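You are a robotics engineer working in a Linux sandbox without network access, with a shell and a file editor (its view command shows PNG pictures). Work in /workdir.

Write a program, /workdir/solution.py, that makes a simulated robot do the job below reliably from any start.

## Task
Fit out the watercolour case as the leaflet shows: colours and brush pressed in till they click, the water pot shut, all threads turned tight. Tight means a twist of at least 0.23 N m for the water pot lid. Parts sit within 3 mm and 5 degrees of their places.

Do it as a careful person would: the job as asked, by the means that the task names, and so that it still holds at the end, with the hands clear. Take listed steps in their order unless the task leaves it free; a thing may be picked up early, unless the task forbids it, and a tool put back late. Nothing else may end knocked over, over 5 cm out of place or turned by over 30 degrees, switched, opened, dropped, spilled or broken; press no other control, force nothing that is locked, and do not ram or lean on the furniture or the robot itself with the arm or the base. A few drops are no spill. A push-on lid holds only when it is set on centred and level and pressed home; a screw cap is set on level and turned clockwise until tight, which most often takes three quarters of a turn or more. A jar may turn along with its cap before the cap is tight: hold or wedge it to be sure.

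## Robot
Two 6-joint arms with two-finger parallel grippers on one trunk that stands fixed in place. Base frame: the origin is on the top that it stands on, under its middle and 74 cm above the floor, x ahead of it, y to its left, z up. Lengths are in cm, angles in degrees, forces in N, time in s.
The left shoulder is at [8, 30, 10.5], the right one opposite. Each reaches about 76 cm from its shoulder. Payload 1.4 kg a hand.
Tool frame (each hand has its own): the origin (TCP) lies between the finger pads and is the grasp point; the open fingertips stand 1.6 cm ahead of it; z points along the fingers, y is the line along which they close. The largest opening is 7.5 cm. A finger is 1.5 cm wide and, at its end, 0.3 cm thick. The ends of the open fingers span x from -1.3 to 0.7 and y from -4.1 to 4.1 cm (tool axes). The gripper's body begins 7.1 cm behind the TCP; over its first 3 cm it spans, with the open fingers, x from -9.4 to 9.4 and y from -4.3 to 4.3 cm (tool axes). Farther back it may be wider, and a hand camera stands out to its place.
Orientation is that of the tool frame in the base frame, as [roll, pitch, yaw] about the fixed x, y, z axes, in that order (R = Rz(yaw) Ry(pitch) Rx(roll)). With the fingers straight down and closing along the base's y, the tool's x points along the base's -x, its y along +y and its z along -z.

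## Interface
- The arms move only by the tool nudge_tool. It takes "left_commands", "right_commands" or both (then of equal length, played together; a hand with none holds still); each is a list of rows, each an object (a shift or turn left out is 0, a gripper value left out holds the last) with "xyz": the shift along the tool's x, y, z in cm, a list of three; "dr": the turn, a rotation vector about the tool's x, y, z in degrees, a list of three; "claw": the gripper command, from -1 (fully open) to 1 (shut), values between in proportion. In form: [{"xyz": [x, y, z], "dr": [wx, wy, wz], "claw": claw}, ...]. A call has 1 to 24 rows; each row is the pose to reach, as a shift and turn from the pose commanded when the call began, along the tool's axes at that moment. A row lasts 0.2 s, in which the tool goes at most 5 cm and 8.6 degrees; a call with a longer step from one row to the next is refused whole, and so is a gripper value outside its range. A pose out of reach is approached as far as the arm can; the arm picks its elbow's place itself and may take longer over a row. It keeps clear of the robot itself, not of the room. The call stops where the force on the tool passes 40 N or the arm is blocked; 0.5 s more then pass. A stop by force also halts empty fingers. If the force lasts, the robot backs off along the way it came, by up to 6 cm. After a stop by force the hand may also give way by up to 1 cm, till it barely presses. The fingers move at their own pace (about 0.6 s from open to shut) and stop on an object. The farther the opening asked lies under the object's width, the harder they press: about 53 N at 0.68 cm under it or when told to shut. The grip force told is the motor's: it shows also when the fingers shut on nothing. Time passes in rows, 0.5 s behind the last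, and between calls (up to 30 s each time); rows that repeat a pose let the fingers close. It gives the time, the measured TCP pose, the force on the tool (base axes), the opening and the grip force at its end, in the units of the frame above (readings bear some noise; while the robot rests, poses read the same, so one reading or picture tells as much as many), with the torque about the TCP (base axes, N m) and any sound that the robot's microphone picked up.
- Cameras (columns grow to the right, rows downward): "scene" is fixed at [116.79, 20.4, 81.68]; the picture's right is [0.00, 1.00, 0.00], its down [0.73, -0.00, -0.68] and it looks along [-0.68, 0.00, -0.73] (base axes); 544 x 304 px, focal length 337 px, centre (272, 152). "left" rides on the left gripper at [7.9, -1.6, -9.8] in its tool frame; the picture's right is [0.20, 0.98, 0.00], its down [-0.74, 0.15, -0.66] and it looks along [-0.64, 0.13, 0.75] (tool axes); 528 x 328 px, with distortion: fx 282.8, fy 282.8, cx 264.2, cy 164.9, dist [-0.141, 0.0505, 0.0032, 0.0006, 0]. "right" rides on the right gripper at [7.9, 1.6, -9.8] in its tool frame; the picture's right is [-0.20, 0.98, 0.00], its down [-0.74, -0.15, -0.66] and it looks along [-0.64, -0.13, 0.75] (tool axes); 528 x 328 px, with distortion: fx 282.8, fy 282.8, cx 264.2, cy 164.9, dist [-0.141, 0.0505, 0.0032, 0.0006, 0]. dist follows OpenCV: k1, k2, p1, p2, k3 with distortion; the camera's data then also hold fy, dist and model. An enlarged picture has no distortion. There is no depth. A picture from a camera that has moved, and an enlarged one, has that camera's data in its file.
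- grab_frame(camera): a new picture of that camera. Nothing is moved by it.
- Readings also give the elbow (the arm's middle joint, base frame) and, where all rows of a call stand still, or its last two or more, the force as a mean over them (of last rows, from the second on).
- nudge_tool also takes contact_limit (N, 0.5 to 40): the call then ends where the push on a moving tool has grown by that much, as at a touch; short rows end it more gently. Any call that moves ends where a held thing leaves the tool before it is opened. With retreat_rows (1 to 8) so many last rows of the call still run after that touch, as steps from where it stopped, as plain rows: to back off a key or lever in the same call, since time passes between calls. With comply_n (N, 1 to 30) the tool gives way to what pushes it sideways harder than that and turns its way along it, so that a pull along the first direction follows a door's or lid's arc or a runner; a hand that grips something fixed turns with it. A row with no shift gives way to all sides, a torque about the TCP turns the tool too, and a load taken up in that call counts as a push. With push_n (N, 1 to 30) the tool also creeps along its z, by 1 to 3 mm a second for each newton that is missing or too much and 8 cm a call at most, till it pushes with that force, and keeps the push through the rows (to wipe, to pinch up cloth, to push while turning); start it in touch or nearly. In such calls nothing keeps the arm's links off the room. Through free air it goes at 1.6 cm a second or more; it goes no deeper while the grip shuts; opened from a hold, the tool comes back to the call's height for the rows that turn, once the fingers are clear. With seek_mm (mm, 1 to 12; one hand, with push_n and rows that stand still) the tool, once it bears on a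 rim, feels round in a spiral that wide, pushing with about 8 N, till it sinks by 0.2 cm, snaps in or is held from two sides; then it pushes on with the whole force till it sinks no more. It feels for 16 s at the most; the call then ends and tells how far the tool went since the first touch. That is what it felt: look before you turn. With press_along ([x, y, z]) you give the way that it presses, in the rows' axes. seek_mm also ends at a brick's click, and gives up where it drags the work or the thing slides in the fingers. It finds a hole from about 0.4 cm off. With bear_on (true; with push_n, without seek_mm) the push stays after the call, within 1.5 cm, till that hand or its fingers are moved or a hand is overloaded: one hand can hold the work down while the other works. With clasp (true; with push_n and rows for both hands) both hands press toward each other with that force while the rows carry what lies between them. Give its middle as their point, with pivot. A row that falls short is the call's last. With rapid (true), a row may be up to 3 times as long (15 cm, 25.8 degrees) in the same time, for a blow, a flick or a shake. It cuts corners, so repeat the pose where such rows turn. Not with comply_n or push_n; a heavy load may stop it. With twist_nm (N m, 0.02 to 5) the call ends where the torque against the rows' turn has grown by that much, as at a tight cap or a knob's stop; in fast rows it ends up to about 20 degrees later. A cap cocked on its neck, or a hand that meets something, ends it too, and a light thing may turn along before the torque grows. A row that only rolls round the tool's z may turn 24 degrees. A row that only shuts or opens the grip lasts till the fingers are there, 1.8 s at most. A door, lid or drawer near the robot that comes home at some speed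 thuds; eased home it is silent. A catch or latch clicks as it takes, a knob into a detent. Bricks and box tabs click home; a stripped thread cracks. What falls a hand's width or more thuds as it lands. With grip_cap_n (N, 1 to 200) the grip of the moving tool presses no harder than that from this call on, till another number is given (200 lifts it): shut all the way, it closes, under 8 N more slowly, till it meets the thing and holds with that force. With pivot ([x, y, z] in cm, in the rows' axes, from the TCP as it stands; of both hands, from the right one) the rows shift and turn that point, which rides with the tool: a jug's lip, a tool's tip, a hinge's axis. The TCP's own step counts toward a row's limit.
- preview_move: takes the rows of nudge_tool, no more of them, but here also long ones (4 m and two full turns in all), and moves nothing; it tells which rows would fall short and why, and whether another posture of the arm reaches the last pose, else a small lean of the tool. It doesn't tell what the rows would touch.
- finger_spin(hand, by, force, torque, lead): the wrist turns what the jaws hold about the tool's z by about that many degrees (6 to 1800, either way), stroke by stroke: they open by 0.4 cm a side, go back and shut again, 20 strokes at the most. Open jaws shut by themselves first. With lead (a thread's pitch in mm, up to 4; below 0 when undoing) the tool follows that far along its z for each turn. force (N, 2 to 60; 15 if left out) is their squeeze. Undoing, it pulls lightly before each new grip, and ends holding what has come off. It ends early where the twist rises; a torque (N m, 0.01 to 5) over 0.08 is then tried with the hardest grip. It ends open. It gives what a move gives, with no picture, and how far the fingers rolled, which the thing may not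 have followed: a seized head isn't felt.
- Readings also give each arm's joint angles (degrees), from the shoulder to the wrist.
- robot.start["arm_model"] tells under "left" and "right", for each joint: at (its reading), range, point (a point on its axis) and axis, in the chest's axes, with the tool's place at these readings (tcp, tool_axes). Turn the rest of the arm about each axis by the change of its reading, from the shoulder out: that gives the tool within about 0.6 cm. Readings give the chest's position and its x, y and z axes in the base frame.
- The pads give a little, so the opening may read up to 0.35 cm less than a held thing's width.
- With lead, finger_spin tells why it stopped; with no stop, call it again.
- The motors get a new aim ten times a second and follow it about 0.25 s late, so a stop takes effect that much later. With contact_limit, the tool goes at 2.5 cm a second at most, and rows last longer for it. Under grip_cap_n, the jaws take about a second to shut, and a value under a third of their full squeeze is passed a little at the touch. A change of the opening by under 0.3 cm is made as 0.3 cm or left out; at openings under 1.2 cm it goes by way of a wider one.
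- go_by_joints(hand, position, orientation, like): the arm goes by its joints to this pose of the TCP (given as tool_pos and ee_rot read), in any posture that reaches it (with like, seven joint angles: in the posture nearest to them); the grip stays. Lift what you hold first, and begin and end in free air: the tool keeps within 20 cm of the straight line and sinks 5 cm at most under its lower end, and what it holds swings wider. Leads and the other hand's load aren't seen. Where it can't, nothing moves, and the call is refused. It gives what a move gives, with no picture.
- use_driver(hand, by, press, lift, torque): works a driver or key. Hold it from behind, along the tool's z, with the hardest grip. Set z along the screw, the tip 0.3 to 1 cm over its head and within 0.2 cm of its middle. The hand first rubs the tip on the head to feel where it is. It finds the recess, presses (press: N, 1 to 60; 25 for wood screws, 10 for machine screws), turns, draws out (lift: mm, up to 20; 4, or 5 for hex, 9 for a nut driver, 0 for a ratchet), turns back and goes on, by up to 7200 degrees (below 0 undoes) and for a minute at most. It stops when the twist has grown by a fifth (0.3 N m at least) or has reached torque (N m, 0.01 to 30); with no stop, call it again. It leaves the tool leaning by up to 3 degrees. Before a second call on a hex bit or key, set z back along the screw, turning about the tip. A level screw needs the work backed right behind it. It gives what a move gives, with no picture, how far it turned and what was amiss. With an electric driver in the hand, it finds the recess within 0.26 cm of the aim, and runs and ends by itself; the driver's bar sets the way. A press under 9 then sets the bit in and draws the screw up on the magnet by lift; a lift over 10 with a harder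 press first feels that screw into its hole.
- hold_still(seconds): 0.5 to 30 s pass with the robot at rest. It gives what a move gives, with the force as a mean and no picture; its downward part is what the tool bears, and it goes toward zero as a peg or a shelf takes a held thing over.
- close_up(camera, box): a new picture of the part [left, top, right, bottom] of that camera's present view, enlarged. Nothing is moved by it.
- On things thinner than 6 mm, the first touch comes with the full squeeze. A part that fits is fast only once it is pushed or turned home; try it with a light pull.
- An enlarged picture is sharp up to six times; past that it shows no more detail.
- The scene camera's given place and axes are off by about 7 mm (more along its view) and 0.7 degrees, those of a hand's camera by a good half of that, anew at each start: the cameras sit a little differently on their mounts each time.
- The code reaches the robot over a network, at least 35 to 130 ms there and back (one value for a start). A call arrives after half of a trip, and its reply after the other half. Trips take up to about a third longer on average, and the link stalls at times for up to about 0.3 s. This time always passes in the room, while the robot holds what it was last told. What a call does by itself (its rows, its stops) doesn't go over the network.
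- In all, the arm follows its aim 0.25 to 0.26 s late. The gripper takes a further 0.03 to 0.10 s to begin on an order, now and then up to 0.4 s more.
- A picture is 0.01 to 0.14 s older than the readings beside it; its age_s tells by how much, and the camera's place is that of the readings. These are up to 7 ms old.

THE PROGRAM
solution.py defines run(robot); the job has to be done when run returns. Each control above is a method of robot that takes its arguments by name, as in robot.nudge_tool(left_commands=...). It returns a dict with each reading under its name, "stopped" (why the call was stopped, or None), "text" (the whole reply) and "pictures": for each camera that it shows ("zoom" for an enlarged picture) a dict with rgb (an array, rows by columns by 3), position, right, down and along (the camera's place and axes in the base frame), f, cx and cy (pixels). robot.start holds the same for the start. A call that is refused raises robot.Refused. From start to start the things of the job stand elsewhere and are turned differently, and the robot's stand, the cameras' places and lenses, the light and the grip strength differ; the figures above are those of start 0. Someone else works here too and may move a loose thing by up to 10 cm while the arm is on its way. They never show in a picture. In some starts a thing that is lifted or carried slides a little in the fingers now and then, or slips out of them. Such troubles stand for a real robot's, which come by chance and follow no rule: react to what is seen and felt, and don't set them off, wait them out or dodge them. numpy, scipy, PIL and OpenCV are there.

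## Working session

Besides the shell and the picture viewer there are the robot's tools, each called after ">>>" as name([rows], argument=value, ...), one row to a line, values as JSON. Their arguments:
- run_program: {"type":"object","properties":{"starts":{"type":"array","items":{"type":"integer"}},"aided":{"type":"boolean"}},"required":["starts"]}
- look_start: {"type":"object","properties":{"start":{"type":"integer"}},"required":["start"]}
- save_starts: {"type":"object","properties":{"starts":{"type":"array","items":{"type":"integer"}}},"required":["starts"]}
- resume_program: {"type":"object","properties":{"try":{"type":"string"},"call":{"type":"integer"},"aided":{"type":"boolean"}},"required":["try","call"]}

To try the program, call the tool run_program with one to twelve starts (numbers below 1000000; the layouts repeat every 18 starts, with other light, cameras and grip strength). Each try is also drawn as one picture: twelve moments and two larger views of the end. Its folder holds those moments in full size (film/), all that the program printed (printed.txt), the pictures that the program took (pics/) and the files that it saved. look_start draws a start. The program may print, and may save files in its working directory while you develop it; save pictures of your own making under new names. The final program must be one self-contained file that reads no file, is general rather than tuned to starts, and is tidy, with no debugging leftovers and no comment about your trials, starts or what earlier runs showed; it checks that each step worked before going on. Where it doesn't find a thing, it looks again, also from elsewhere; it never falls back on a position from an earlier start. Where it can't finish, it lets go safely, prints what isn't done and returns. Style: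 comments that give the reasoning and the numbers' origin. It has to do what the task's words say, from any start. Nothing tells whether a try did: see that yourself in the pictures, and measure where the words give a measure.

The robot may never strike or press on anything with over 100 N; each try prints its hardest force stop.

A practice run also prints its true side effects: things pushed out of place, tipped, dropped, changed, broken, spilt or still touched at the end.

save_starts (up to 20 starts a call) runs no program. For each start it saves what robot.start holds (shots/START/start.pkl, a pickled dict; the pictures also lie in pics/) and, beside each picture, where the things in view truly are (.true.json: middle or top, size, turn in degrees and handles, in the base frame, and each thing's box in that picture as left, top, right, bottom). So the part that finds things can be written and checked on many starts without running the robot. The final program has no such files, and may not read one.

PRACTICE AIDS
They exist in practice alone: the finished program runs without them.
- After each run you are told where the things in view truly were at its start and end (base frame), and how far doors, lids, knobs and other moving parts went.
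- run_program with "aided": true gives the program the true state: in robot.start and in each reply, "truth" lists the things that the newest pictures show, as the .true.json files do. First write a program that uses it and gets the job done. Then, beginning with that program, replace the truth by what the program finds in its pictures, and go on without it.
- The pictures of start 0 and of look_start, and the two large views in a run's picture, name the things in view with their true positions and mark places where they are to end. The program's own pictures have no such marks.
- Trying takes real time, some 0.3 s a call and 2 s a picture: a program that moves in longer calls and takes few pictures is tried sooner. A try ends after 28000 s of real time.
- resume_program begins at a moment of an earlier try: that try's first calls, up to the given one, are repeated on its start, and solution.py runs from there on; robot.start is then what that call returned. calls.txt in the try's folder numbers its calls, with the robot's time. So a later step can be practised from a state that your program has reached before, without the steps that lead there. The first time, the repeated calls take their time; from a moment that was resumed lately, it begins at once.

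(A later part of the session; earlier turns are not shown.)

```bash
cd /workdir && cat src/f_hand.py src/e_plan.py
```

```text
# ======================================================================================
# Moving a hand. The joints stop short of their aim by their friction, and the motors' readings
# are off by some degrees; both are learnt while the program runs.
# ======================================================================================

def plain(values):
    return [float(v) for v in values]


# What sets the true arm apart from its readings, with the likely values and their spreads: each
# joint's zero, the sag of four joints under gravity, each joint's play, the camera's mount (shift
# and turn), and the stand (height, roll, pitch). The waist's zero only turns the whole map.
ZERO, SAG, PLAY, MOUNT, STAND = (slice(a, b) for a, b in itertools.pairwise((0, 6, 10, 16, 22, 25)))
LIKELY = np.r_[[0] * 6, [0.3] * 4, -0.14, -0.06, -0.02, -0.11, -0.14, -0.1, [0] * 9]
SPREAD = np.r_[0, [2.5] * 5, [0.6] * 4, [0.1] * 6, [0.35] * 3, [0.5] * 3, 0.4, 0.7, 0.7]
HOME = np.array([0.0, 25, 75, 80, 0, 0])  # the posture that the arms start in
STIFFNESS = np.radians([80, 80, 80, 10, 10, 10])  # N m for a degree of each joint, from touches


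def gravity_levers(q):
    """The weight's torque on shoulder, elbow, wrist pitch and wrist yaw, scaled to about 1."""
    shoulder, elbow, wrist, T = links(pose(), q)
    hand, out = carry(T, [-4.4, 0, -11]), heading(q[..., 0])
    s, e, w, h = ((p * out).sum(-1) for p in (shoulder, elbow, wrist, hand))
    return np.stack([(h + 0.7 * w + 1.2 * e - 2.9 * s) / 100, (h + 0.7 * w - 1.7 * e) / 50, (h - w) / 12,
                     ((hand - wrist) * np.cross(UP, out)).sum(-1) / 6], -1)


def joint_errors(errors, read, sense):
    """True less read joint angles; sense tells which way each joint has moved last."""
    result = errors[ZERO] + errors[PLAY] * sense + 0 * read
    result[..., 1:5] += errors[SAG] * gravity_levers(read)
    return result


def true_base(errors, side):
    """Where the arm with these errors has to stand for its TCP to be read right in the home
    posture, as it is on this robot."""
    height, roll, pitch = errors[STAND]
    base = pose(p=WAIST[side]) @ twist([0, 0, height, roll, pitch, 0])
    off = forward(base, HOME + joint_errors(errors, HOME, 0)) - forward(pose(p=WAIST[side]), HOME)
    return shifted(base, -off[:3, 3] * [1, 1, 0])


class Link:
    """The robot's controls. Any reply may bring sounds, and brings the readings of both hands."""

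    def __init__(self, robot):
        self.robot, self.start, self.heard, self.hands = robot, robot.start, [], []

    def __getattr__(self, control):
        def call(**arguments):
            try:
                reply = getattr(self.robot, control)(**arguments)
            except self.robot.Refused as refusal:
                raise Trouble(f"the robot refused: {refusal}")
            self.heard += [line for line in reply["text"].splitlines() if line.startswith("heard")]
            for hand in self.hands:
                if hand.side + "_joint angles" in reply:
                    hand.take(reply)
            return reply
        return call


class Hand:
    def __init__(self, robot, side):
        self.robot, self.side = robot, side
        self.errors, self.nominal = LIKELY.copy(), pose(p=WAIST[side])
        self.frame = np.eye(4)  # from this arm's map to the one in use
        # How far each joint trails its aim when it has moved up, and down.
        self.lag = np.array([[0.4, 1.05, 0.9, 1.3, 1.1, 0.95], [0.4, 1.4, 1.2, 1.3, 1.1, 0.95]])
        self.aim, self.read, self.sense = None, None, np.zeros(6)
        self.take(robot.start)
        robot.hands.append(self)
        self.mount = inv(self.read_pose) @ View(robot.start["pictures"][side]).T
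        self.grip = 1 - self.opening / 3.75

    def take(self, reply):
        """Note the readings of a reply."""
        self.reply, before = reply, self.read
        turn = Rotation.from_euler("xyz", reply[self.side + "_ee_rot"], degrees=True).as_matrix()
        self.read_pose = pose(turn, reply[self.side + "_tool_pos"])
        j, s = reply[self.side + "_joint angles"], MIRROR[self.side]
        self.read = np.array([s * j[0], j[1], j[3], j[4], s * (j[5] - 90), s * j[6]])
        fine = inverse(self.nominal, self.read_pose)  # the pose is told with more digits
        if np.abs(fine - self.read).max() < 0.2:
            self.read = fine
        if before is not None:
            self.sense = np.clip(self.sense + (self.read - before) / 0.12, -1, 1)
        self.opening = reply[self.side + "_gripper_width"]

    @property
    def base(self):
        return self.frame @ true_base(self.errors, self.side)

    @property
    def q(self):
        """The true joint angles."""
        return self.read + joint_errors(self.errors, self.read, self.sense)

    @property
    def pose(self):
        return forward(self.base, self.q)

    def camera(self, errors, read, sense):
        true = read + joint_errors(errors, read, sense)
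        return forward(self.frame @ true_base(errors, self.side), true) @ self.mount @ twist(errors[MOUNT])

    def fit(self, sights, split):
        """The errors with which these sights of the case (readings, senses, its pose in the camera's
        frame) agree best, if it was moved before the one numbered split. Gives the misfit, split,
        the errors, and the case's first and last pose."""
        read, sense, seen = (np.array(column) for column in zip(*sights))
        ends = (self.camera(self.errors, read, sense) @ seen)[[0, -1]]
        ends, count = level(ends[:, 0, 3], ends[:, 1, 3], 0, yaw_of(ends)), len(LIKELY)

        def unpack(x):
            dx, dy, turn = x[count:].reshape(2, 3).T
            cases = (ends @ level(dx, dy, 0, turn))[(np.arange(len(sights)) >= split).astype(int)]
            return LIKELY + SPREAD * x[:count], cases

        def misses(x):
            errors, cases = unpack(x)
            off = untwist(inv(cases) @ self.camera(errors, read, sense) @ seen)
            return np.r_[x[:count], x[count:] / 100, (off / [0.1, 0.1, 0.1, 0.25, 0.25, 0.25]).ravel()]  # a picture's scatter

        result = least_squares(misses, np.zeros(count + 6), loss="soft_l1")
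        errors, cases = unpack(result.x)
        return result.cost + 8 * (split > 0), split, errors, cases[0], cases[-1]

    def look(self):
        """A picture, with the camera's true pose."""
        view = View(self.robot.grab_frame(camera=self.side)["pictures"][self.side])
        view.T = self.camera(self.errors, self.read, self.sense)
        return view

    def anchor(self):
        """Rows count from the commanded pose, which can't be read: set it to a known one."""
        T = self.read_pose
        angles = Rotation.from_matrix(T[:3, :3]).as_euler("xyz", degrees=True)
        self.robot.go_by_joints(hand=self.side, position=plain(T[:3, 3]), orientation=plain(angles),
                                like=plain(self.reply[self.side + "_joint angles"]))
        self.aim = T

    def command(self, aims, **options):
        """Command the motors to these angles in turn; tells why it stopped, if it did."""
        if self.aim is None:
            self.anchor()
        poses, way = forward(self.nominal, np.clip(aims, LOWEST + 0.3, HIGHEST - 0.3)), []
        for a, b in zip([self.aim, *poses], poses):
            step = untwist(inv(a) @ b)
            count = int(max(norm(step[:3]) / 4.9, norm(step[3:]) / 8.4)) + 1  # a row's limits
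            way += list(between(a, b, np.arange(1, count + 1) / count))
        for k in range(0, len(way), 24):
            part = way[k:k + 24]
            rows = [{"xyz": plain(s[:3]), "dr": plain(s[3:]), "claw": float(np.clip(self.grip, -1, 1))}
                    for s in untwist(inv(self.aim) @ np.array(part))]
            stopped = self.robot.nudge_tool(**{self.side + "_commands": rows}, **options)["stopped"]
            self.aim = None if stopped else part[-1]
            if stopped:
                return stopped
        return None

    @property
    def aims(self):
        """The angles that the motors are commanded to."""
        if self.aim is None:
            self.anchor()
        aims = inverse(self.nominal, self.aim)
        return self.read if np.isnan(aims).any() else aims

    def lags(self, q):
        """The same in this posture: the shoulder's friction grows with the weight that it bears."""
        return self.lag * [1, 0.3 + 1.17 * abs(gravity_levers(q)[0]), 1, 1, 1, 1]

    def follow(self, way, pace=1.0, press=0.0, **options):
        """Move through these true postures, each joint led by its lag and its play; with press,
        bear down with that force (N) on the way."""
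        way = np.concatenate([self.q[None], np.atleast_2d(way)])
        poses = forward(self.base, way)
        steps = untwist(inv(poses[:-1]) @ poses[1:])
        rows = np.max([norm(steps[:, :3], axis=1) / 3.6, norm(steps[:, 3:], axis=1) / 6.5, np.abs(np.diff(way, axis=0)).max(1) / 8], axis=0)
        # The real joints differ from the model's by the base's shift, most of all at a stretch. If that
        # difference changes by over 0.7 degrees a row, the hand strays from its readings by centimetres.
        drift = np.nan_to_num(np.abs(np.diff(inverse(self.nominal, poses) - way, axis=0)), nan=1.5).max(1)
        rows = np.r_[0, np.cumsum(np.maximum(rows / pace, drift / 0.4) + 1e-6)]
        marks = np.linspace(0, rows[-1], int(rows[-1]) + 2)[1:]
        at, sense, moved, aims = self.q, self.sense, np.zeros(6, bool), []
        for q in np.stack([np.interp(marks, rows, joint) for joint in way.T], -1):
            moves = np.abs(q - at) > 0.08
            sense, at, moved = np.where(moves, np.sign(q - at), sense), np.where(moves, q, at), moved | moves
            wanted = q - joint_errors(self.errors, q - joint_errors(self.errors, q, sense), sense)
            # A joint that is to stay is aimed at the middle of its friction, where it won't creep.
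            up, down = self.lags(q)
            aims.append(wanted + np.where(moved, np.where(sense > 0, up, -down), (up - down) / 2))
            if press:
                aims[-1] += self.strain(q, -press * UP)
        stopped = self.command(np.array(aims + aims[-1:]), **options)
        self.sense = np.where(moved, sense, self.sense)
        self.miss = np.where(moved, wanted - self.read, 0)
        return stopped

    def learn(self):
        """After a move through free air, take in by how much the joints missed. Near its own body
        and at full stretch the robot departs from the command; that says nothing about friction,
        and the commanded pose is then unknown."""
        if np.abs(self.miss).max() > 1.6:
            self.aim = None
        elif 35 < self.read[2] < 130:
            miss = 0.5 * np.clip(self.miss, -0.5, 0.5)
            self.lag = np.clip(self.lag + [miss * (self.sense > 0), -miss * (self.sense < 0)], 0.1, 2.5)

    def room(self, Q):
        """How far postures are from the joints' ends, and from an elbow so straight that it is unsteady."""
        real = inverse(self.nominal, forward(self.base, Q))
        return np.minimum(leeway(Q), np.nan_to_num(np.minimum(Q, real)[..., 2]) - 22)

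    def reaches(self, poses):
        """Whether the robot would let the tool go through these poses."""
        Q = inverse(self.base, poses)
        aims = forward(self.nominal, Q - joint_errors(self.errors, Q, 0))
        if self.aim is None:
            self.anchor()
        rows = [{"xyz": plain(s[:3]), "dr": plain(s[3:])} for s in untwist(inv(self.aim) @ aims)]
        return "every row is in reach" in self.robot.preview_move(**{self.side + "_commands": rows})["text"]

    def line(self, goal):
        """The postures on the TCP's straight way to a pose."""
        step = untwist(inv(self.pose) @ goal)
        count = int(max(norm(step[:3]), norm(step[3:]) / 3)) + 1
        way = inverse(self.base, between(self.pose, goal, np.arange(1, count + 1) / count))
        if leeway(way).min() < 0:
            raise Trouble("the way leaves the arm's reach")
        return way

    def move(self, goal, pace=0.5):
        """Go straight to a pose, through free air."""
        if self.follow(self.line(goal), pace):
            raise Trouble("the hand met something: " + self.reply["stopped"])
        self.learn()

    def settle(self, goal, within=0.1):
        """The same, and again until the TCP is that near; tells how near it got. A joint that sticks
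        may then jump by a degree or two, so each further try asks for less."""
        for slack in (1, 1, 1.3, 2, 3, 3):
            self.move(goal)
            if norm(self.pose[:3, 3] - goal[:3, 3]) < slack * within:
                break
        return norm(self.pose[:3, 3] - goal[:3, 3])

    def strain(self, q, forces):
        """A joint is a spring: how far past its place it is to be aimed for a force (N, base axes)."""
        return np.degrees(forces @ jacobian(self.base, q)[:3]) / 100 / STIFFNESS

    def bear(self, forces):
        """With the tool on something, exert these forces in turn, over and above the joints' friction."""
        beyond = self.strain(self.q, np.array(forces))
        return self.command(self.read + beyond + np.clip(beyond / 0.3, -1, 1) * self.lags(self.q).mean(0))

    def relax(self):
        """Stop pressing."""
        self.command(self.read + (self.lag[:1] - self.lag[1:]) / 2)

    def set_opening(self, opening, **options):
        self.grip = 1 - opening / 3.75
        self.command([self.aims], **options)


# ======================================================================================
# Keeping clear: the robot keeps its arms off itself, but not off the room.
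# ======================================================================================

CAMERA_IN_TOOL = {side: np.array([7.85, 1.6 * sign, -9.75]) for side, sign in MIRROR.items()}
# Balls (x, thickness, z, radius) along the two edges of a finger, from pictures of the hand: it
# is a flat triangle, straight on the camera's side and spreading to x = -9.4 on the other.
FINGER = np.array([[0.45, 0.15, 1.3, 0.2], [0.45, 0.25, 0.3, 0.3], [0.4, 0.35, -0.8, 0.4],
                   [0.3, 0.55, -2.2, 0.6], [0.0, 0.9, -4.0, 1.0], [-0.3, 1.2, -6.0, 1.3],
                   [-0.3, 0.15, 1.3, 0.2], [-0.9, 0.25, 0.3, 0.3], [-1.5, 0.35, -0.8, 0.4],
                   [-2.4, 0.55, -2.2, 0.6], [-4.2, 0.9, -4.0, 1.0], [-6.0, 1.2, -5.8, 1.3],
                   [-8.2, 1.2, -6.5, 1.3]])
RAIL = np.array([[x, y, -8.5, 1.4] for x in (-7.5, -4, -0.5) for y in (-2.9, 2.9)])
MOTOR = np.array([[-4.4, 0, z, 3.2] for z in (-11, -14, -17, -20)])
# The robot's own fixed parts: the mast between the arms, and each arm's column and foot plate.
MAST = solid(pose(), (0, 0, 10), (0, 0, 10), 5.5)
COLUMNS = {side: [solid(pose(), (*at[:2], 7), (0, 0, 7), 6.0),
                  solid(pose(), (*at[:2], 1), (*FOOT_PLATE / 2, 1))] for side, at in WAIST.items()}


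def hand_balls(side, opening):
    """Balls in the tool frame that cover a hand; the twelve at the fingers' ends come first."""
    fingers = np.concatenate([(FINGER + [0, opening / 2, 0, 0]) * [1, s, 1, 1] for s in (1, -1)])
    fingers = fingers[np.argsort(fingers[:, 2] < -1, kind="stable")]
    camera = CAMERA_IN_TOOL[side]
    stalk = [[*(camera + k * (np.array([-2, 0, -13]) - camera)), r]
             for k, r in ((0, 1.6), (0.35, 1.0), (0.65, 1.0))]
    return np.concatenate([fingers, RAIL, MOTOR, stalk])


def arm_balls(base, q, balls):
    """Centres and radii of the hand's balls, then of nine along the arm, in the base frame."""
    shoulder, elbow, wrist, T = links(base, q)
    along = [elbow + k * (wrist - elbow) for k in (1, 0.8, 0.6, 0.4, 0.2, 0)]
    along += [shoulder + k * (elbow - shoulder) for k in (0.8, 0.6, 0.4)]
    return (np.concatenate([carry(T, balls[:, :3]), np.stack(along, -2)], -2),
            np.r_[balls[:, 3], 4.2, 4, 4, 4.5, 5, 5, 4, 4, 4])


def distance(points, obstacle):
    to_box, half, radius, margin = obstacle
    d = np.abs(carry(to_box, points)) - half
    across = np.hypot(np.maximum(d[..., 0], 0), np.maximum(d[..., 1], 0)) - radius
    across += np.minimum(np.maximum(d[..., 0], d[..., 1]), 0)
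    return (np.hypot(np.maximum(across, 0), np.maximum(d[..., 2], 0))
            + np.minimum(np.maximum(across, d[..., 2]), 0) - margin)


class Space:
    """What one arm, with a given opening and load, has to keep clear of."""

    def __init__(self, hand, opening, obstacles, other, load=None):
        self.side, self.base, self.obstacles = hand.side, hand.base, obstacles
        self.other_arm = other and arm_balls(other.base, other.q, hand_balls(other.side, other.opening))
        self.balls = hand_balls(hand.side, opening)
        self.fine = 12  # the balls that do the work, and so may come close
        if load is not None:
            self.balls, self.fine = np.concatenate([load, self.balls]), 12 + len(load)

    def gaps(self, q):
        """For each posture, the clearance of the fingertips with the load, and of the rest."""
        q = np.atleast_2d(q)
        result = np.full((2, len(q)), -99.0)
        valid = np.flatnonzero(leeway(q) >= 0)
        for part in np.array_split(valid, len(valid) // 500 + 1) if len(valid) else ():
            points, radii = arm_balls(self.base, q[part], self.balls)
            gap = points[..., 2].copy()
            for obstacle in self.obstacles + [MAST]:
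                gap = np.minimum(gap, distance(points, obstacle))
            for side, column in COLUMNS.items():
                n = len(self.balls) if side == self.side else len(radii)
                for obstacle in column:
                    gap[:, :n] = np.minimum(gap[:, :n], distance(points[:, :n], obstacle))
            # Its own upper arm is in the way of the hand when the arm is folded.
            n = len(self.balls)
            own = norm(points[:, :n, None] - points[:, None, -3:], axis=-1).min(-1) - 3.5
            gap[:, :n] = np.minimum(gap[:, :n], own)
            if self.other_arm and norm(points[:, ::4, None] - self.other_arm[0][::3], axis=-1).min() < 30:
                centres, sizes = self.other_arm
                gap = np.minimum(gap, (norm(points[:, :, None] - centres, axis=-1) - sizes).min(-1))
            gap -= radii
            result[:, part] = gap[:, :self.fine].min(1), gap[:, self.fine:].min(1)
        return result

    def gap(self, q):
        return self.gaps(q).min(0)

    def dense(self, corners):
        """A way through these postures, in steps of 3 degrees at the most."""
        way = [corners[0][None]]
        for a, b in zip(corners, corners[1:]):
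            way.append(np.linspace(a, b, int(np.abs(b - a).max() / 3) + 2)[1:])
        return np.concatenate(way)

    def route(self, start, goal, margin):
        """A way between two postures that keeps the margin. Where an end of it lies closer to
        something than that, the way has to draw off from there steadily."""
        ends = np.array([start, goal])
        tips, end_gaps = forward(self.base, ends)[:, :3, 3], self.gaps(ends)

        def clear(way):
            away = norm(forward(self.base, way)[:, None, :3, 3] - tips, axis=-1)
            need = (end_gaps[:, None] - 0.3 + 0.15 * away).min(-1)
            return (self.gaps(way) >= np.minimum(need, margin)).all()

        straight = self.dense([start, goal])
        arch = np.sin(np.linspace(0, np.pi, len(straight)))[:, None] ** 0.7 * UP
        for height in (0, 2, 4, 7, 11):
            way = inverse(self.base, shifted(forward(self.base, straight), height * arch))
            way = straight if height == 0 else self.dense(way) if way[:, 2].min() > min(*ends[:, 2], 45) - 1 else None
            if way is not None and clear(way):
                return way
        # Else two trees of postures grow toward each other. They stay between the waist angles
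        # of the ends, give or take 12 degrees, and fold the arm rather than stretch it, since
        # furniture beside the table is not known.
        low = np.maximum(np.minimum(*ends) - [12, 50, 30, 60, 30, 60], LOWEST + 4)
        high = np.minimum(np.maximum(*ends) + [12, 5, 40, 30, 30, 60], HIGHEST - 4)
        rng = np.random.default_rng(0)
        trees, weight = ([[start]], [[goal]]), np.array([1, 1, 1, 0.6, 0.5, 0.3])

        def grow(tree, toward, step):
            branch = tree[norm((np.array([b[-1] for b in tree]) - toward) * weight, axis=1).argmin()]
            move = toward - branch[-1]
            new = branch[-1] + move * min(1, step / max(norm(move * weight), 1e-6))
            if clear(self.dense([branch[-1], new])):
                tree.append(branch + [new])
                return True
            return False

        for turn in range(1500):
            one, other = trees[turn % 2], trees[1 - turn % 2]
            if grow(one, rng.uniform(low, high), rng.uniform(8, 30)) and grow(other, one[-1][-1], 999):
                corners, way = trees[0][-1] + trees[1][-1][-2::-1], [start]
                while len(corners) > 1:
                    far = next(k for k in range(len(corners) - 1, 0, -1)
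                               if k == 1 or clear(self.dense([corners[0], corners[k]])))
                    corners = corners[far:]
                    way.append(corners[0])
                return self.dense(way)
        raise Trouble("no clear way for the arm")
```

```bash
cd /workdir && cat src/c1_view.py src/c2_find.py
```

```text
# ======================================================================================
# Seeing
# ======================================================================================

class View:
    """A picture with its camera, whose pose T is in the base frame."""

    def __init__(self, picture):
        self.rgb = np.ascontiguousarray(picture["rgb"], np.float32)
        self.size = np.array(self.rgb.shape[1::-1])
        u, _, v = np.linalg.svd(np.array([picture["right"], picture["down"], picture["along"]]).T)
        self.T = pose(u @ v, picture["position"])
        self.f = np.array([picture["f"], picture.get("fy", picture["f"])])
        self.centre = np.array([picture["cx"], picture["cy"]]) - 0.5  # pixels count from their middle
        self.dist = np.array(picture.get("dist", [0] * 5), float)
        self.blocked = np.zeros(self.rgb.shape[:2], bool)

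    def block(self, centres, radii):
        """Mark the pixels that these balls cover."""
        mask = self.blocked.astype(np.uint8)
        for centre, radius in zip(centres, radii):
            cv2.circle(mask, np.clip(self.pixels(centre), -9999, 9999).astype(int).tolist(), int(radius * self.scale(centre)), 1, -1)
        self.blocked = mask > 0

    @property
    def eye(self):
        return self.T[:3, 3]

    def pixels(self, points):
        """Where points of the base frame show; far off the picture if they are out of sight."""
        p = (points - self.eye) @ self.T[:3, :3]
        depth = np.maximum(p[..., 2], 1e-3)
        x, y = p[..., 0] / depth, p[..., 1] / depth
        r = np.minimum(x * x + y * y, 2.5)  # the lens's polynomial holds only in its field
        k1, k2, p1, p2, k3 = self.dist
        g = 1 + r * (k1 + r * (k2 + r * k3))
        return np.stack([x * g + 2 * p1 * x * y + p2 * (r + 2 * x * x),
                         y * g + 2 * p2 * x * y + p1 * (r + 2 * y * y)], -1) * self.f + self.centre

    def rays(self, pixels):
        K = np.array([[self.f[0], 0, self.centre[0]], [0, self.f[1], self.centre[1]], [0, 0, 1]])
        flat = cv2.undistortPointsIter(np.array(pixels, float).reshape(-1, 1, 2), K, self.dist, None,
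                                       None, (cv2.TERM_CRITERIA_COUNT, 12, 0))[:, 0]
        return (np.c_[flat, np.ones(len(flat))] @ self.T[:3, :3].T).reshape(*np.shape(pixels)[:-1], 3)

    def on_plane(self, pixels, height):
        """The points at this height that the pixels show."""
        rays = self.rays(pixels)
        return self.eye + rays * ((height - self.eye[2]) / np.minimum(rays[..., 2:], -1e-3))

    def shows(self, points, border=0):
        at = self.pixels(points)
        return ((at >= border) & (at <= self.size - 1 - border)).all(-1)

    def sample(self, pixels, image=None):
        """The colours (or the values of another image) at these pixels; NaN off the picture."""
        image = self.rgb if image is None else image
        at = pixels.reshape(-1, 2).T[::-1]
        planes = [map_coordinates(plane, at, order=1, cval=np.nan)
                  for plane in np.moveaxis(np.atleast_3d(image), -1, 0)]
        return np.stack(planes, -1).reshape(pixels.shape[:-1] + image.shape[2:])

    def scale(self, point):
        """Pixels per cm at a point, across the line of sight."""
        return self.f[0] / max((point - self.eye) @ self.T[:3, 2], 1.0)


def around(T, reach, step, turn=0, turn_step=1):
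    """Upright poses on a grid round T."""
    span, turns = np.arange(-reach, reach + 1e-6, step), np.arange(-turn, turn + 1e-6, turn_step)
    x, y, yaw = grid(span, span, turns)
    return T @ level(x, y, 0, yaw)


def leaflet_marks():
    """Points of the leaflet's frame, and how blue it is there: white 1, tan 0.55, brown 0.1. It
    carries six pictures and a title; blue tells its white from these and from the table alike."""
    x, z = grid(np.arange(-20, 21, 2), np.arange(-3, 30, 2))
    blue = np.where(z < 0, 0.55, 1.0)
    for across, up, width, height, slant, shade in (
            (-13.6, 19.2, 11, 5.2, -11, 0.1), (0, 18.8, 11, 5.6, -11, 0.55), (13.6, 19.0, 11, 5.2, -11, 0.55),
            (-13.4, 5.2, 11, 5.2, -11, 0.55), (0.1, 6.9, 11, 5.2, -11, 0.1), (13.7, 6.4, 12.6, 7, 0, 0.1),
            (-5.2, 29, 29, 2, 0, 0.65)):
        inside = np.abs(np.c_[x - across, z - up] @ rot(2, slant)[:2, :2]) - [width / 2, height / 2]
        blue += (shade - 1) * np.clip(0.5 - inside.max(1) / 2, 0, 1)
    return np.where(z[:, None] < 0, np.c_[x, z, 0 * x], np.c_[x, 0 * x, z] @ rot(0, -LEAFLET_LEAN).T), blue


def find_leaflet(views, guesses):
    """The leaflet's best pose near the guesses, and how well it matches (1 at best)."""
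    points, blue = leaflet_marks()
    middle = carry(guesses[len(guesses) // 2], UP * 12)

    def plane(view):
        """The view's blue, blurred by 0.7 cm, without the arms and the dark grey fingers and mast."""
        grey = (view.rgb.max(2) < 80) & (np.ptp(view.rgb, axis=2) < 16)
        known = (~grey & ~view.blocked).astype(np.float32)
        total, weight = (cv2.GaussianBlur(a, (0, 0), 0.7 * view.f[0] / norm(middle - view.eye))
                         for a in (view.rgb[..., 2] * known, known))
        return np.where(weight > 0.6, total / np.maximum(weight, 0.6), np.nan)

    def match(poses):
        """The correlation with the marks, weighted by how many of them each view shows."""
        total, counts = 0, 0
        for view, image in zip(views, planes):
            seen = view.sample(view.pixels(carry(poses, points)), image)
            known = ~np.isnan(seen)
            known &= (carry(inv(poses @ pose(rot(0, -LEAFLET_LEAN))), view.eye)[:, 1] < 0)[:, None]
            count, seen = known.sum(1, keepdims=True), np.nan_to_num(seen) * known
            a = (seen - seen.sum(1, keepdims=True) / np.maximum(count, 1)) * known
            b = (blue - (blue * known).sum(1, keepdims=True) / np.maximum(count, 1)) * known
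            total += count[:, 0] * (a * b).sum(1) / np.sqrt(((a * a).sum(1) + 2e4) * ((b * b).sum(1) + 0.5))
            counts += count[:, 0]
        return total / (counts + 40)

    planes = [plane(view) for view in views]
    scores = np.concatenate([match(part) for part in np.array_split(guesses, len(guesses) // 2000 + 1)])
    near = np.concatenate([around(guesses[k], 1.5, 0.5, 6, 2) for k in np.argsort(-scores)[:8]])
    scores = match(near)
    return near[scores.argmax()], scores.max()


# The paints as the cameras show them beside a white of 255.
PAINTS = np.array([[252, 240, 50], [250, 158, 32], [228, 42, 32], [251, 168, 210], [121, 53, 174],
                   [42, 87, 217], [32, 190, 194], [71, 165, 42], [155, 86, 38], [42, 38, 38]], float)


def unlikeness(rgb, white):
    """How far colours are from each of the ten paints; about 1 for a fair match. The hue counts
    most, as the exposure is only known roughly."""
    a, b = np.nan_to_num(rgb, nan=255.0)[..., None, :] * (255 / white) + 25, PAINTS + 25
    top, paint_top = a.max(-1, keepdims=True), b.max(-1, keepdims=True)
    return ((a / top - b / paint_top) ** 2).sum(-1) / 0.2 ** 2 + (np.log(top / paint_top)[..., 0] / 0.3) ** 2


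def well_colours(filled):
    """Where the colour of each well lies in the case's frame, and its size."""
    return (np.array([WELLS[c] + UP * (BLOCK[2] - SNAP) * (c in filled) for c in COLOURS]),
            np.array([PAINT if c in filled else LABEL for c in COLOURS]))


def find_case(view, guess, reach, turn, filled=()):
    """Search round the guess for the pattern of the ten wells' colours on the brown board. Gives
    the best pose and its score, to which each colour that is there adds about 0.7."""
    step, pad = 0.4, 36  # cells of a top view; no part of the board lies over 36 cells from its middle
    cells = int(reach / step)
    span = step * np.arange(-cells - pad, cells + pad + 1)
    x, y = np.meshgrid(span + guess[0, 3], span + guess[1, 3], indexing="ij")
    spots = well_colours(filled)[0]
    white = np.percentile(view.rgb.max(2), 97)
    tops = {z: view.sample(view.pixels(np.stack([x, y, 0 * x + z], -1))).astype(np.float32) for z in set(spots[:, 2])}
    planes = {z: np.exp(-unlikeness(top, white) / 2).astype(np.float32) for z, top in tops.items()}
    # A colour counts by how much it stands out from its surroundings, so plain wood gives nothing.
    maps = [planes[z][..., k] for k, z in enumerate(spots[:, 2])]
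    maps = [np.maximum(cv2.blur(m, (3, 3)) - cv2.blur(m, (11, 11)), 0) ** 0.5 for m in maps]
    # The bare board adds up to 1.5; its green is 0.6 of its red, that of the table 0.8.
    red, green, blue = np.moveaxis(np.nan_to_num(tops[min(tops)]), -1, 0)
    bare = [(x, y, 0) for x in (-11, -7, 0, 7, 11) for y in (-6, -4)] + [(x, y, 0) for x in (7, 12) for y in (-1, 6.4)]
    brown = cv2.blur(((green < 0.7 * red) & (green > 0.4 * red) & (blue < 0.8 * green) & (red > 50)).astype(np.float32), (3, 3))
    spots, maps = np.r_[spots, bare], maps + [brown * 1.5 / len(bare)] * len(bare)
    best, n = (guess, -1), 2 * cells + 1
    for yaw in yaw_of(guess) + np.arange(-turn, turn + 0.1, 2.5):
        offsets = np.round(spots @ rot(2, yaw).T / step).astype(int) + pad
        total = sum(m[i:i + n, j:j + n] for m, (i, j, _) in zip(maps, offsets))
        i, j = np.unravel_index(total.argmax(), total.shape)
        if total[i, j] > best[1]:
            best = level(x[i + pad, 0], y[0, j + pad], 0, yaw), total[i, j]
    return best


def rectangle(size, counts=(5, 7)):
    """Points on the sides of a level rectangle, clear of its corners, and the sides' normals."""
    points, normals = [], []
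    for axis, count in ((1, counts[0]), (0, counts[1])):
        for sign, along in itertools.product((-1, 1), np.linspace(-0.78, 0.78, count)):
            normals.append(np.eye(3)[axis] * sign)
            points.append((normals[-1] + np.eye(3)[1 - axis] * along) * np.r_[size, 0] / 2)
    return np.array(points), np.array(normals)


def across_outline(view, T, points, tangents, inside):
    """The pixels of an outline's points (in the frame T), and its normals in the picture,
    which point away from the points inside."""
    at = view.pixels(carry(T, points))
    along = view.pixels(carry(T, points + 0.01 * tangents)) - at
    across = np.c_[-along[:, 1], along[:, 0]] / (norm(along, axis=1)[:, None] + 1e-9)
    return at, across * np.sign(((at - view.pixels(carry(T, inside))) * across).sum(1))[:, None]


def scan(view, at, across, reach, inner, outer, image=None):
    """Look across an outline for the step from the colour inner toward the colour outer. Gives
    the pixels found, and which of them can be trusted."""
    steps = np.arange(-np.ceil(reach) - 3, np.ceil(reach) + 3.1, 0.5)
    colours = view.sample(at[:, None] + across[:, None] * steps[:, None], image)
    shape = (len(at), colours.shape[2])
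    inner, contrast = np.broadcast_to(inner, shape), np.broadcast_to(np.subtract(outer, inner), shape)
    size = np.maximum(norm(contrast, axis=1), 1)[:, None]
    mix = ((colours - inner[:, None]) * contrast[:, None]).sum(2) / size ** 2
    slope = np.nan_to_num(gaussian_filter1d(mix, 1.3, axis=1, order=1))
    # Of several steps the right one has the inner colour just behind it.
    behind = np.nan_to_num(norm(colours - inner[:, None], axis=2) / size, nan=9)
    behind = np.minimum(np.roll(behind, 4, axis=1), np.roll(behind, 6, axis=1))
    rows, k = np.arange(len(at)), (slope * (behind < 0.33))[:, 6:-6].argmax(1) + 6
    before, peak, after = slope[rows, k - 1], slope[rows, k], slope[rows, k + 1]
    offset = steps[k] + 0.25 * (after - before) / np.maximum(2 * peak - before - after, 1e-6)
    rise = np.max([mix[rows, k + d] for d in (2, 3, 4, 5)], axis=0)
    good = (peak > 0.045) & (peak >= np.maximum(before, after)) & (behind[rows, k] < 0.33) & (rise > 0.5)
    return at + across * np.clip(offset, -reach - 1, reach + 1)[:, None], good


class Fit:
    """A thing's pose T, fitted to the edges of a picture; share is the part of its outline that
    was found where it should be."""

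    def __init__(self, view, T, edges, spread, reach, slack=1.0):
        """edges(T, reach) gives outline points in the thing's frame, their normals in the picture
        and what scan found. spread is how far T may be off (shifts and turns in its own frame),
        reach the same in pixels, and slack how many pixels the outline's shape may be off."""
        # A seventh unknown: blur moves an edge toward its dark side, by 0.35 pixels or so.
        spread, x = np.r_[np.maximum(spread, 1e-4), 0.12], np.zeros(7)
        self.T, self.share = T, 0.0
        for window in np.maximum((reach, reach / 2, 0, 0), slack + np.array([1.5, 1.5, 1.5, 0.5])):
            points, across, found, good = edges(self.T, window)
            self.agree = np.zeros(len(good), bool)
            if good.sum() < 6:
                return

            def misses(x):
                at = view.pixels(carry(T @ twist(x * spread), points[good]))
                return ((at - found[good]) * across[good]).sum(1) - 0.35 + x[6] * spread[6]

            # Gauss-Newton, with less weight on edges that lie far from the outline.
            for _ in range(4):
                r = misses(x)
                J = np.array([misses(x + 0.01 * e) - r for e in np.eye(7)]).T / 0.01
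                soft = max(0.3 * slack, 1.5 * np.median(np.abs(r)))
                weight = 1 / (1 + (r / soft) ** 2) / (2 * soft) ** 2
                H = J.T @ (J * weight[:, None])
                x = x - np.linalg.solve(H + np.eye(7), J.T @ (weight * r) + x)
            self.T = T @ twist(x * spread)
        r = np.abs(misses(x))
        self.agree[good] = r < slack
        self.share, self.error, self.strain = self.agree.mean(), np.median(r), norm(x)
        self.covariance = (inv(H + np.eye(7)) * np.outer(spread, spread))[:6, :6]


def colour_within(view, T, centre, size):
    x, y = grid(np.linspace(-0.25, 0.25, 3) * size[0], np.linspace(-0.3, 0.3, 5) * size[1])
    colours = view.sample(view.pixels(carry(T, centre + np.c_[x, y, 0 * x])))
    return np.median(np.nan_to_num(colours, nan=128), axis=0)


def white_round(view, T, centre, size):
    """The colour of the white rim, 0.15 cm wide, round a patch of paint."""
    points = np.concatenate([rectangle(size + k)[0] for k in (0.05, 0.15, 0.25)]) + centre
    colours = np.nan_to_num(view.sample(view.pixels(carry(T, points))))
    return np.maximum(colours[np.argsort(-colours.min(1))[2:14]].mean(0), 1)


def fit_patches(view, T, centres, sizes, spread, reach):
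    """Fit the outlines of white-rimmed patches of colour that lie level in the frame T."""
    sides = [rectangle(size) for size in sizes]
    points = np.concatenate([p + centre for (p, _), centre in zip(sides, centres)])
    normals, count = np.concatenate([n for _, n in sides]), len(sides[0][0])

    def edges(T, window):
        inner = np.array([colour_within(view, T, c, s) for c, s in zip(centres, sizes)])
        white = np.max([white_round(view, T, c, s) for c, s in zip(centres, sizes)], axis=0)
        at, across = across_outline(view, T, points, np.cross(UP, normals), points - 0.1 * normals)
        return points, across, *scan(view, at, across, window, np.repeat(inner, count, 0), white)

    return Fit(view, T, edges, spread, reach)


def fit_block(view, T, spread, reach):
    return fit_patches(view, T, [UP * BLOCK[2]], [PAINT], spread, reach)


def paint_of(view, T):
    """How unlike each of the ten paints the top of the block at T is."""
    return unlikeness(*(f(view, T, UP * BLOCK[2], PAINT) for f in (colour_within, white_round)))


# What is dark about the lid (all of it) and the pot (its mouth): circles, as (radius, height).
DARK = {"lid": [(LID_RADIUS, 0.0), (LID_RADIUS, LID_HEIGHT)], "pot": [(MOUTH_RADIUS, POT_HEIGHT)],
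        "shut pot": [(LID_RADIUS, LID_SHUT), (LID_RADIUS, LID_SHUT + LID_HEIGHT)]}


def silhouette(view, T, name):
    """The points of the dark circles that lie on their common outline, and the outline's area."""
    spokes = heading(np.arange(0, 360, 10))
    points = np.concatenate([radius * spokes + UP * z for radius, z in DARK[name]])
    at = view.pixels(carry(T, points)).astype(np.float32)
    hull = cv2.convexHull(at, returnPoints=False)[:, 0]
    return points[hull], cv2.contourArea(at[hull])


def fit_round(view, T, name, spread, reach):
    middle = UP * np.mean([z for _, z in DARK[name]])
    # The lid's side mirrors the table. Against the pot it is dark only in blue, in which the shade on the table is dark too.
    image, gain, step = (view.rgb[..., 2:], 1.6, 30) if name == "shut pot" else (view.rgb[..., 1:2], 2, 40)

    def edges(T, window):
        points = silhouette(view, T, name)[0]
        at, across = across_outline(view, T, points, np.cross(UP, points), 0 * points + middle)
        inner = np.median(np.nan_to_num(view.sample(view.pixels(carry(T, (points + middle) / 2)), image)))
        return points, across, *scan(view, at, across, window, [inner], [gain * inner + step], image)

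    # The pot's rim, 0.2 cm wide, shines in some places and is dark in others.
    return Fit(view, T, edges, spread, reach, max(0.13 * view.scale(T[:3, 3]) * (name == "pot"), 1))


def redness(view):
    """Low for the brush's red handle, high for wood, white and dark things."""
    return 255 * (view.rgb[..., 1:2] + 12) / (view.rgb[..., :1] + 12)


def fit_brush(view, T, spread, reach):
    """Fit the red handle: its two long sides, where it is a plain cylinder, and both its ends."""
    image, axis = redness(view), UP * BRUSH_RADIUS
    along = np.outer(np.linspace(BRUSH_ENDS[0] + 2.8, HANDLE_END - 0.4, 16), [1, 0, 0]) + axis

    def edges(T, window):
        eye = carry(inv(T), view.eye)
        side = np.cross([1, 0, 0], eye - axis)
        side /= norm(side)
        front = np.cross(side, [1, 0, 0])
        # At each end the outline follows the rim's near half, or the far half if that end faces the camera.
        rim = [np.cos(a) * front + np.sin(a) * side for a in np.radians([-30, -15, 0, 15, 30])]
        ends = [(x * np.eye(3)[0] + axis + radius * np.array(rim) * far, x * 0.9)
                for x, radius, far in ((BRUSH_ENDS[0], 0.45, -1 if eye[0] < BRUSH_ENDS[0] else 1),
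                                       (HANDLE_END, BRUSH_RADIUS, 1))]
        points = np.concatenate([along + BRUSH_RADIUS * side, along - BRUSH_RADIUS * side] + [p for p, _ in ends])
        tangents = np.r_[np.tile([1, 0, 0], (32, 1)), np.tile(np.cross([1, 0, 0], rim), (2, 1))]
        inside = np.concatenate([along, along] + [p * [0, 1, 1] + [x, 0, 0] for p, x in ends])
        at, across = across_outline(view, T, points, tangents, inside)
        inner = np.percentile(np.nan_to_num(view.sample(view.pixels(carry(T, along)), image), nan=255), 20)
        return points, across, *scan(view, at, across, window, [inner], [inner + 110], image)

    return Fit(view, T, edges, spread, reach)


def spots(view, image, thresholds, height, areas):
    """Spots of an image that lie under a threshold: their outlines in pixels, and on the plane at
    this height, if their area there is in range."""
    for threshold in thresholds:
        contours, nesting = cv2.findContours((image < threshold).astype(np.uint8), cv2.RETR_CCOMP, cv2.CHAIN_APPROX_NONE)
        for contour, nest in zip(contours, nesting[0] if contours else ()):
            contour = contour[:, 0]
            if nest[3] >= 0 or not 14 < len(contour) < 900 or contour.min() == 0 or (contour == view.size - 1).any():
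                continue
            out = contour - contour.mean(0)  # a contour runs half a pixel inside the edge
            contour = (contour + 0.5 * out / np.maximum(norm(out, axis=1), 1)[:, None])[::len(out) // 60 + 1]
            flat = view.on_plane(contour, height)[:, :2].astype(np.float32)
            if areas[0] < cv2.contourArea(flat) < areas[1]:
                yield contour.astype(np.float32), flat


def grounded(view, T, height, ground=0.0):
    """The upright pose on the ground at which a thing's point of that height shows as it does at T."""
    top = view.on_plane(view.pixels(carry(T, UP * height)), ground + height)
    return level(top[0], top[1], ground, yaw_of(T))


def find_blocks(view, hidden):
    """The blocks that stand upright on the table, as (name, pose, misfit). hidden tells for a point
    whether something else is seen there."""
    found, tried = [], []
    for channel in (2, 1, 0):
        for _, flat in spots(view, view.rgb[..., channel], (50, 75, 100, 130, 165, 185, 205, 228), BLOCK[2], (3, 8)):
            centre, sides, angle = cv2.minAreaRect(flat)
            T = level(*centre, 0, angle + 90 * (sides[0] > sides[1]))
            if (np.abs(np.sort(sides) / PAINT - 1).max() > 0.3 or cv2.contourArea(flat) < 0.74 * np.prod(sides)
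                    or any(norm(T[:3, 3] - B[:3, 3]) < 1.5 for _, B, _ in found)
                    or sum(norm(T[:3, 3] - p) < 1 for p in tried) > 2 or hidden(carry(T, UP * BLOCK[2]))):
                continue
            tried.append(T[:3, 3])
            fit = fit_block(view, T, (1, 1, 0.02 * view.eye[2], 1, 1, 15), 3)
            paint = paint_of(view, fit.T)
            best, second = np.sort(paint)[:2]
            if fit.share >= 0.7 and best < 5:
                found.append((COLOURS[paint.argmin()], grounded(view, fit.T, BLOCK[2]), 0.3 * best + max(2.5 + best - second, 0)))
    return found


def find_round(view, hidden, names, known):
    """Which of these round things stand on the table, as (name, pose, misfit). From straight
    above the lid looks like the pot's mouth; their known poses then tell them apart."""
    def rank(fit):
        name, T, misfit = fit
        return misfit - 0.5 * (name in known and norm(known[name][:2, 3] - T[:2, 3]) < 1.5)

    found = []
    for contour, flat in spots(view, view.rgb.max(2), (45, 65, 90, 115), 1.0, (5, 45)):
        area, fits = cv2.contourArea(contour), []
        if area < 0.9 * cv2.contourArea(cv2.convexHull(contour)):
            continue
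        for name in names:
            height = np.mean([z for _, z in DARK[name]])
            top = view.on_plane(np.array(cv2.minAreaRect(contour)[0]), height)
            T = level(top[0], top[1])
            if abs(np.log(area / silhouette(view, T, name)[1])) < 0.3 and not hidden(top):
                fit = fit_round(view, T, name, (1, 1, 0.025 * view.eye[2], 0, 0, 0), 3)
                if fit.share > 0.75 and fit.strain < 5:
                    fits.append((name, grounded(view, fit.T, height), fit.error + 1 - fit.share + 0.05 * fit.strain))
        found += sorted(fits, key=rank)[:1]
    return found


def shows_hair(view, T):
    """Whether the brush's hair is where this pose puts it: brown, and darker than both its sides."""
    x, y = grid([6.8, 7.2, 7.6], [0, -1.3, 1.3])
    hair, left, right = view.sample(view.pixels(carry(T, np.c_[x, y, 0 * x + BRUSH_RADIUS]))).reshape(3, 3, 3).mean(0)
    return hair[0] > 1.3 * hair[2] and hair[1] < 0.75 * left[1] and hair[1] < 0.75 * right[1]


def find_brush(view, hidden, height):
    """The brush, if it lies this high, as (name, pose, misfit)."""
    found, length = [], HANDLE_END - BRUSH_ENDS[0]
    for _, flat in spots(view, redness(view)[..., 0], (90, 110, 130), height + BRUSH_RADIUS, (8, 32)):
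        centre, sides, angle = cv2.minAreaRect(flat)
        if abs(max(sides) / length - 1) > 0.18 or min(sides) > 2.8 or hidden(np.r_[centre, height + BRUSH_RADIUS]):
            continue
        for turn in (0, 180):
            T = level(*centre, height, angle + 90 * (sides[0] < sides[1]) + turn) @ level(-(HANDLE_END + BRUSH_ENDS[0]) / 2, 0)
            fit = fit_brush(view, T, (1, 1, 0.5, 0, 0.5, 5), 4)
            if fit.share > 0.6 and shows_hair(view, fit.T):
                found.append(("brush", grounded(view, fit.T, BRUSH_RADIUS, height), 1 - fit.share))
    return found


def find_foot_plates(view):
    """The shift in pixels that lays the outlines of the arms' dark foot plates onto the picture."""
    points, normals = rectangle(FOOT_PLATE, (4, 10))
    inner, outer = (view.pixels(np.concatenate([points + k * normals + at * [1, 1, 0] + 0.5 * UP for at in WAIST.values()]))
                    for k in (-0.7, 0.7))
    shifts = np.array(grid(*[np.arange(-16, 16.1, 0.5)] * 2)).T  # three times the camera's 0.7 degrees
    inner, outer = (view.sample(at + shifts[:, None]) for at in (inner, outer))
    wood = np.clip((outer[..., 0] - outer[..., 2]) / 40, 0, 1)
    score = np.nansum(np.clip(outer[..., 0] / (inner[..., 0] + 20) - 1, 0, 1) * wood, axis=1)
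    return shifts[(score - (shifts ** 2).sum(1) / 100).argmax()]
```

```bash
cd /workdir && cat dev/log.py dev/lib.py && cat tmp/q10.py && ls runs | tail -8
```

```text
import pickle, time, traceback
np.set_printoptions(precision=2, suppress=True, linewidth=170)
import sys
TEXT = []; LOG = []; MOVES = []; TAG = ['']; W = []
def save(): pickle.dump(TEXT, open('text.pkl', 'wb')); pickle.dump(LOG, open('log.pkl', 'wb')); pickle.dump(MOVES, open('moves.pkl', 'wb'))
def pack(v): return dict(rgb=v.rgb.astype(np.uint8),right=v.T[:3,0],down=v.T[:3,1],along=v.T[:3,2],position=v.eye,f=v.f[0],fy=v.f[1],cx=v.centre[0]+.5,cy=v.centre[1]+.5,dist=v.dist)
_look = Hand.look
def _logged(self):
    v = _look(self); w = W and W[0]
    LOG.append(('pic', pack(v), self.pose, self.opening, TAG[0], dict(w.things) if W else None, W and w.in_hand, W and set(w.seated), W and w.held, self.reply['t'], LAST[0])); return v
Hand.look = _logged
LAST = [None]; CALLS = [0]
_ga = Link.__getattr__
def _getattr(self, control):
    f = _ga(self, control)
    def call(**k):
        CALLS[0] += 1
        r = f(**k)
        if 'truth' in r: LAST[0] = r['truth']
        s = W[0].hand.side if W else 'left'
        TEXT.append((CALLS[0], control, r.get('t'), [l for l in r['text'].splitlines() if l.startswith('heard')], r.get(s + '_tool_pos'), r.get(s + '_wrist_force'), r.get(s + '_gripper_width'), W and W[0].hand.pose[:3, 3], sys._getframe(2).f_code.co_name))
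        if r['stopped']: print('  STOP', CALLS[0], r.get('t'), r['stopped'])
        for l in r['text'].splitlines():
            if l.startswith('heard') and 'snap' not in l: print('  ', CALLS[0], r.get('t'), l)
        return r
    return call
Link.__getattr__ = _getattr
_follow = Hand.follow
def _lfollow(self, way, pace=1.0, press=0.0, **k):
    before = self.read; sense0 = self.sense; r = _follow(self, way, pace, press, **k)
    import sys
    if self.aim is not None: MOVES.append(dict(side=self.side, before=before, read=self.read, aims=self.aims, miss=self.miss, sense=self.sense, sense0=sense0, pace=pace, press=press, by=sys._getframe(1).f_code.co_name, t=self.reply['t'], lag=self.lag.copy(), held=W and W[0].held))
    return r
Hand.follow = _lfollow
def keep(w, name='state.pkl'):
    d = {k: v for k, v in vars(w).items() if k not in ('robot', 'hands', 'hand', 'other', 'view')}
    d['side'] = w.hand.side; d['HANDS'] = {s: {k: getattr(h, k) for k in ('errors', 'lag', 'mount', 'frame', 'grip', 'sense')} for s, h in w.hands.items()}
    pickle.dump(d, open(name, 'wb'))
def revive(robot, path):
    r = robot.hold_still(seconds=0.5)
    robot.start = {**r, 'pictures': {s: robot.grab_frame(camera=s)['pictures'][s] for s in MIRROR}}
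    w = Job(robot); d = pickle.load(open(path, 'rb')); side = d.pop('side')
    w.hand, w.other = sorted(w.hands.values(), key=lambda h: h.side != side)
    for s, v in d.pop('HANDS').items(): vars(w.hands[s]).update(v)
    vars(w).update(d)
    for n in LOOSE: w.doubts.setdefault(n, 2)
    return w
_init = Job.__init__
def _linit(self, robot): _init(self, robot); W[:] = [self]
Job.__init__ = _linit
def traced(cls, name, show=lambda *a, **k: ''):
    f = getattr(cls, name)
    def g(self, *a, **k):
        print(' .', CALLS[0], name, show(self, *a, **k), end=''); return f(self, *a, **k)
    g.__name__ = name; setattr(cls, name, g)
traced(Job, 'search', lambda s, n: n); traced(Job, 'drag', lambda s, n, T, d: '%s %s t%.0f %s' % (n, s.things[n][:2, 3].round(), tilt_of(T), d[:2].round())); traced(Job, 'set_down', lambda s, n: s.held); traced(Job, 'press_on_top'); traced(Job, 'make_room', lambda s, n: n); traced(Job, 'ease_leaflet_back'); traced(Job, 'look_at_case')
traced(Job, 'pick', lambda s, n, G, w: 'r%.0f t%.0f' % (norm(s.things[n][:2, 3] - WAIST[s.hand.side][:2]), tilt_of(s.things[n] @ G)))
_see_load = Job.see_load
def _lsee(self, view):
    a = self.in_hand; _see_load(self, view); d = untwist(self.in_hand @ inv(a)); d[:3] = self.in_hand[:3, 3] - a[:3, 3]
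    if norm(d[:3]) > 0.3 or norm(d[3:]) > 3.5: print('  . slid', CALLS[0], self.held, d)
Job.see_load = _lsee
_attempt = Job.attempt
def _lattempt(self, step, *a):
    TAG[0] = a[0] if a else step.__name__
    keep(self, 'state_%04d.pkl' % CALLS[0]); t0 = time.process_time()
    print('\n==' if not a else ' ==', CALLS[0], '%.0f' % self.hand.reply['t'], *(a or [step.__name__]), end='')
    return _attempt(self, step, *a)
Job.attempt = _lattempt
_run = run
def run(robot):
    try: _run(robot)
    finally: keep(W[0]); save(); print('calls', CALLS[0], 'cpu %.0f' % time.process_time())
def DEBUG(w, tag):
    h = w.hand
    print(' %.2f' % tag[1], end='')
import glob,pickle,json,time,sys
exec(''.join(open(f).read() for f in sorted(glob.glob('/workdir/src/*.py'))))
np.set_printoptions(precision=2,suppress=True,linewidth=170)
def wr(im,f='tmp/a.png'): cv2.imwrite(f,np.ascontiguousarray(np.clip(im,0,255).astype(np.uint8)[...,::-1]))
def tile(ims,c):
    H=max(i.shape[0] for i in ims);W=max(i.shape[1] for i in ims)
    ims=[np.pad(i,((0,H-i.shape[0]),(0,W-i.shape[1]),(0,0))) for i in ims]
    ims+=[ims[0]*0]*(-len(ims)%c)
    return np.vstack([np.hstack(ims[i:i+c]) for i in range(0,len(ims),c)])
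def things(s):
    d={}
    for c in ('scene','left','right'):
        for t in json.load(open(f'/workdir/shots/{s%18}/pics/000_{c}.true.json'))['things']:
            if 'size' in t: d.setdefault((t['name'],tuple(t['centre'])),t)
    return list(d.values())
def draw(im,v,P,col=(255,0,255),closed=True,k=1):
    cv2.polylines(im,[np.round(np.clip((v.pixels(P)+.5)*k-.5,-3000,3000)*8).astype(np.int32)],closed,col,1,cv2.LINE_AA,3)
exec(open('/workdir/dev/layouts.py').read())
def vload(f):
    d=json.load(open(f[:-4]+'.json'));d['rgb']=cv2.imread(f)[...,::-1];return View(d)

class Fake:
    class Refused(Exception): pass
    def __init__(self, s): self.start = pickle.load(open(f'/workdir/shots/{s}/start.pkl', 'rb'))
def load(run, call, pic=None):
    """a Job from a saved state, without a robot; the hands stand tucked, or as in the logged moves"""
    d0 = glob.glob(f'/workdir/runs/{run}')[0]
    d = pickle.load(open(f'{d0}/state_{call:04d}.pkl' if call is not None else f'{d0}/state.pkl', 'rb'))
    w = Job(Fake(0)); side = d.pop('side')
    w.hand, w.other = sorted(w.hands.values(), key=lambda h: h.side != side)
    for s, v in d.pop('HANDS').items(): vars(w.hands[s]).update(v)
    vars(w).update(d)
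    t = 1e9 if call is None else float(open(f'{d0}/calls.txt').read().splitlines()[max(call - 1, 0)].split()[1]) + .2
    for m in pickle.load(open(f'{d0}/moves.pkl', 'rb')):
        if m['t'] <= t: w.hands[m['side']].read = m['read']
    return w
def pics(run): return [l for l in pickle.load(open(glob.glob(f'/workdir/runs/{run}')[0] + '/log.pkl', 'rb')) if l[0] == 'pic']
def why(w, poses, opening, without):
    """which obstacle limits each pose"""
    for T in poses:
        for up in (0, w.RISE):
            q = inverse(w.hand.base, shifted(T, up * UP))
            if not w.hand.room(q) > 0: print('  tilt %.0f up %d reach' % (tilt_of(T), up), q); continue
            pts, rad = arm_balls(w.hand.base, q, hand_balls(w.hand.side, opening))
            g = {n: min((distance(pts, o) - rad).min() for o in solids_of(n, P)) for n, P in w.things.items() if n not in without}
            n = min(g, key=g.get); k = min(((distance(pts, o) - rad).min(), (distance(pts, o) - rad).argmin()) for o in solids_of(n, w.things[n]))[1]
            print('  tilt %.0f up %d' % (tilt_of(T), up), q, n, '%.1f' % g[n], 'ball', k, len(rad), w.space(opening, without, False).gaps(q).T)
from dev.lib import *
P=[p for p in pics('040_start9') if p[4]=='pink']
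ims=[]
for k in (3,5,6,8):
    p=P[k]; v=View(p[1]); ih,s=find_in_hand(v,p[2],'pink',p[6]); print(k,s,untwist(ih@inv(p[6])),p[6][:3,3],ih[:3,3],tilt_of(inv(p[6])))
    K=5; im=cv2.resize(v.rgb,None,fx=K,fy=K,interpolation=cv2.INTER_CUBIC)
    for H,col in ((p[6],(0,0,255)),(ih,(0,255,0))):
        for e in edges_of('pink',carry(inv(p[2]@H),v.eye)): draw(im,v,carry(p[2]@H,e),col,False,K)
    ims.append(im[80*K:190*K,210*K:330*K])
wr(tile(ims,2))
035_start4
036_start4
037_start0
037_start4
038_start1
039_start19
039_start24
040_start9
```

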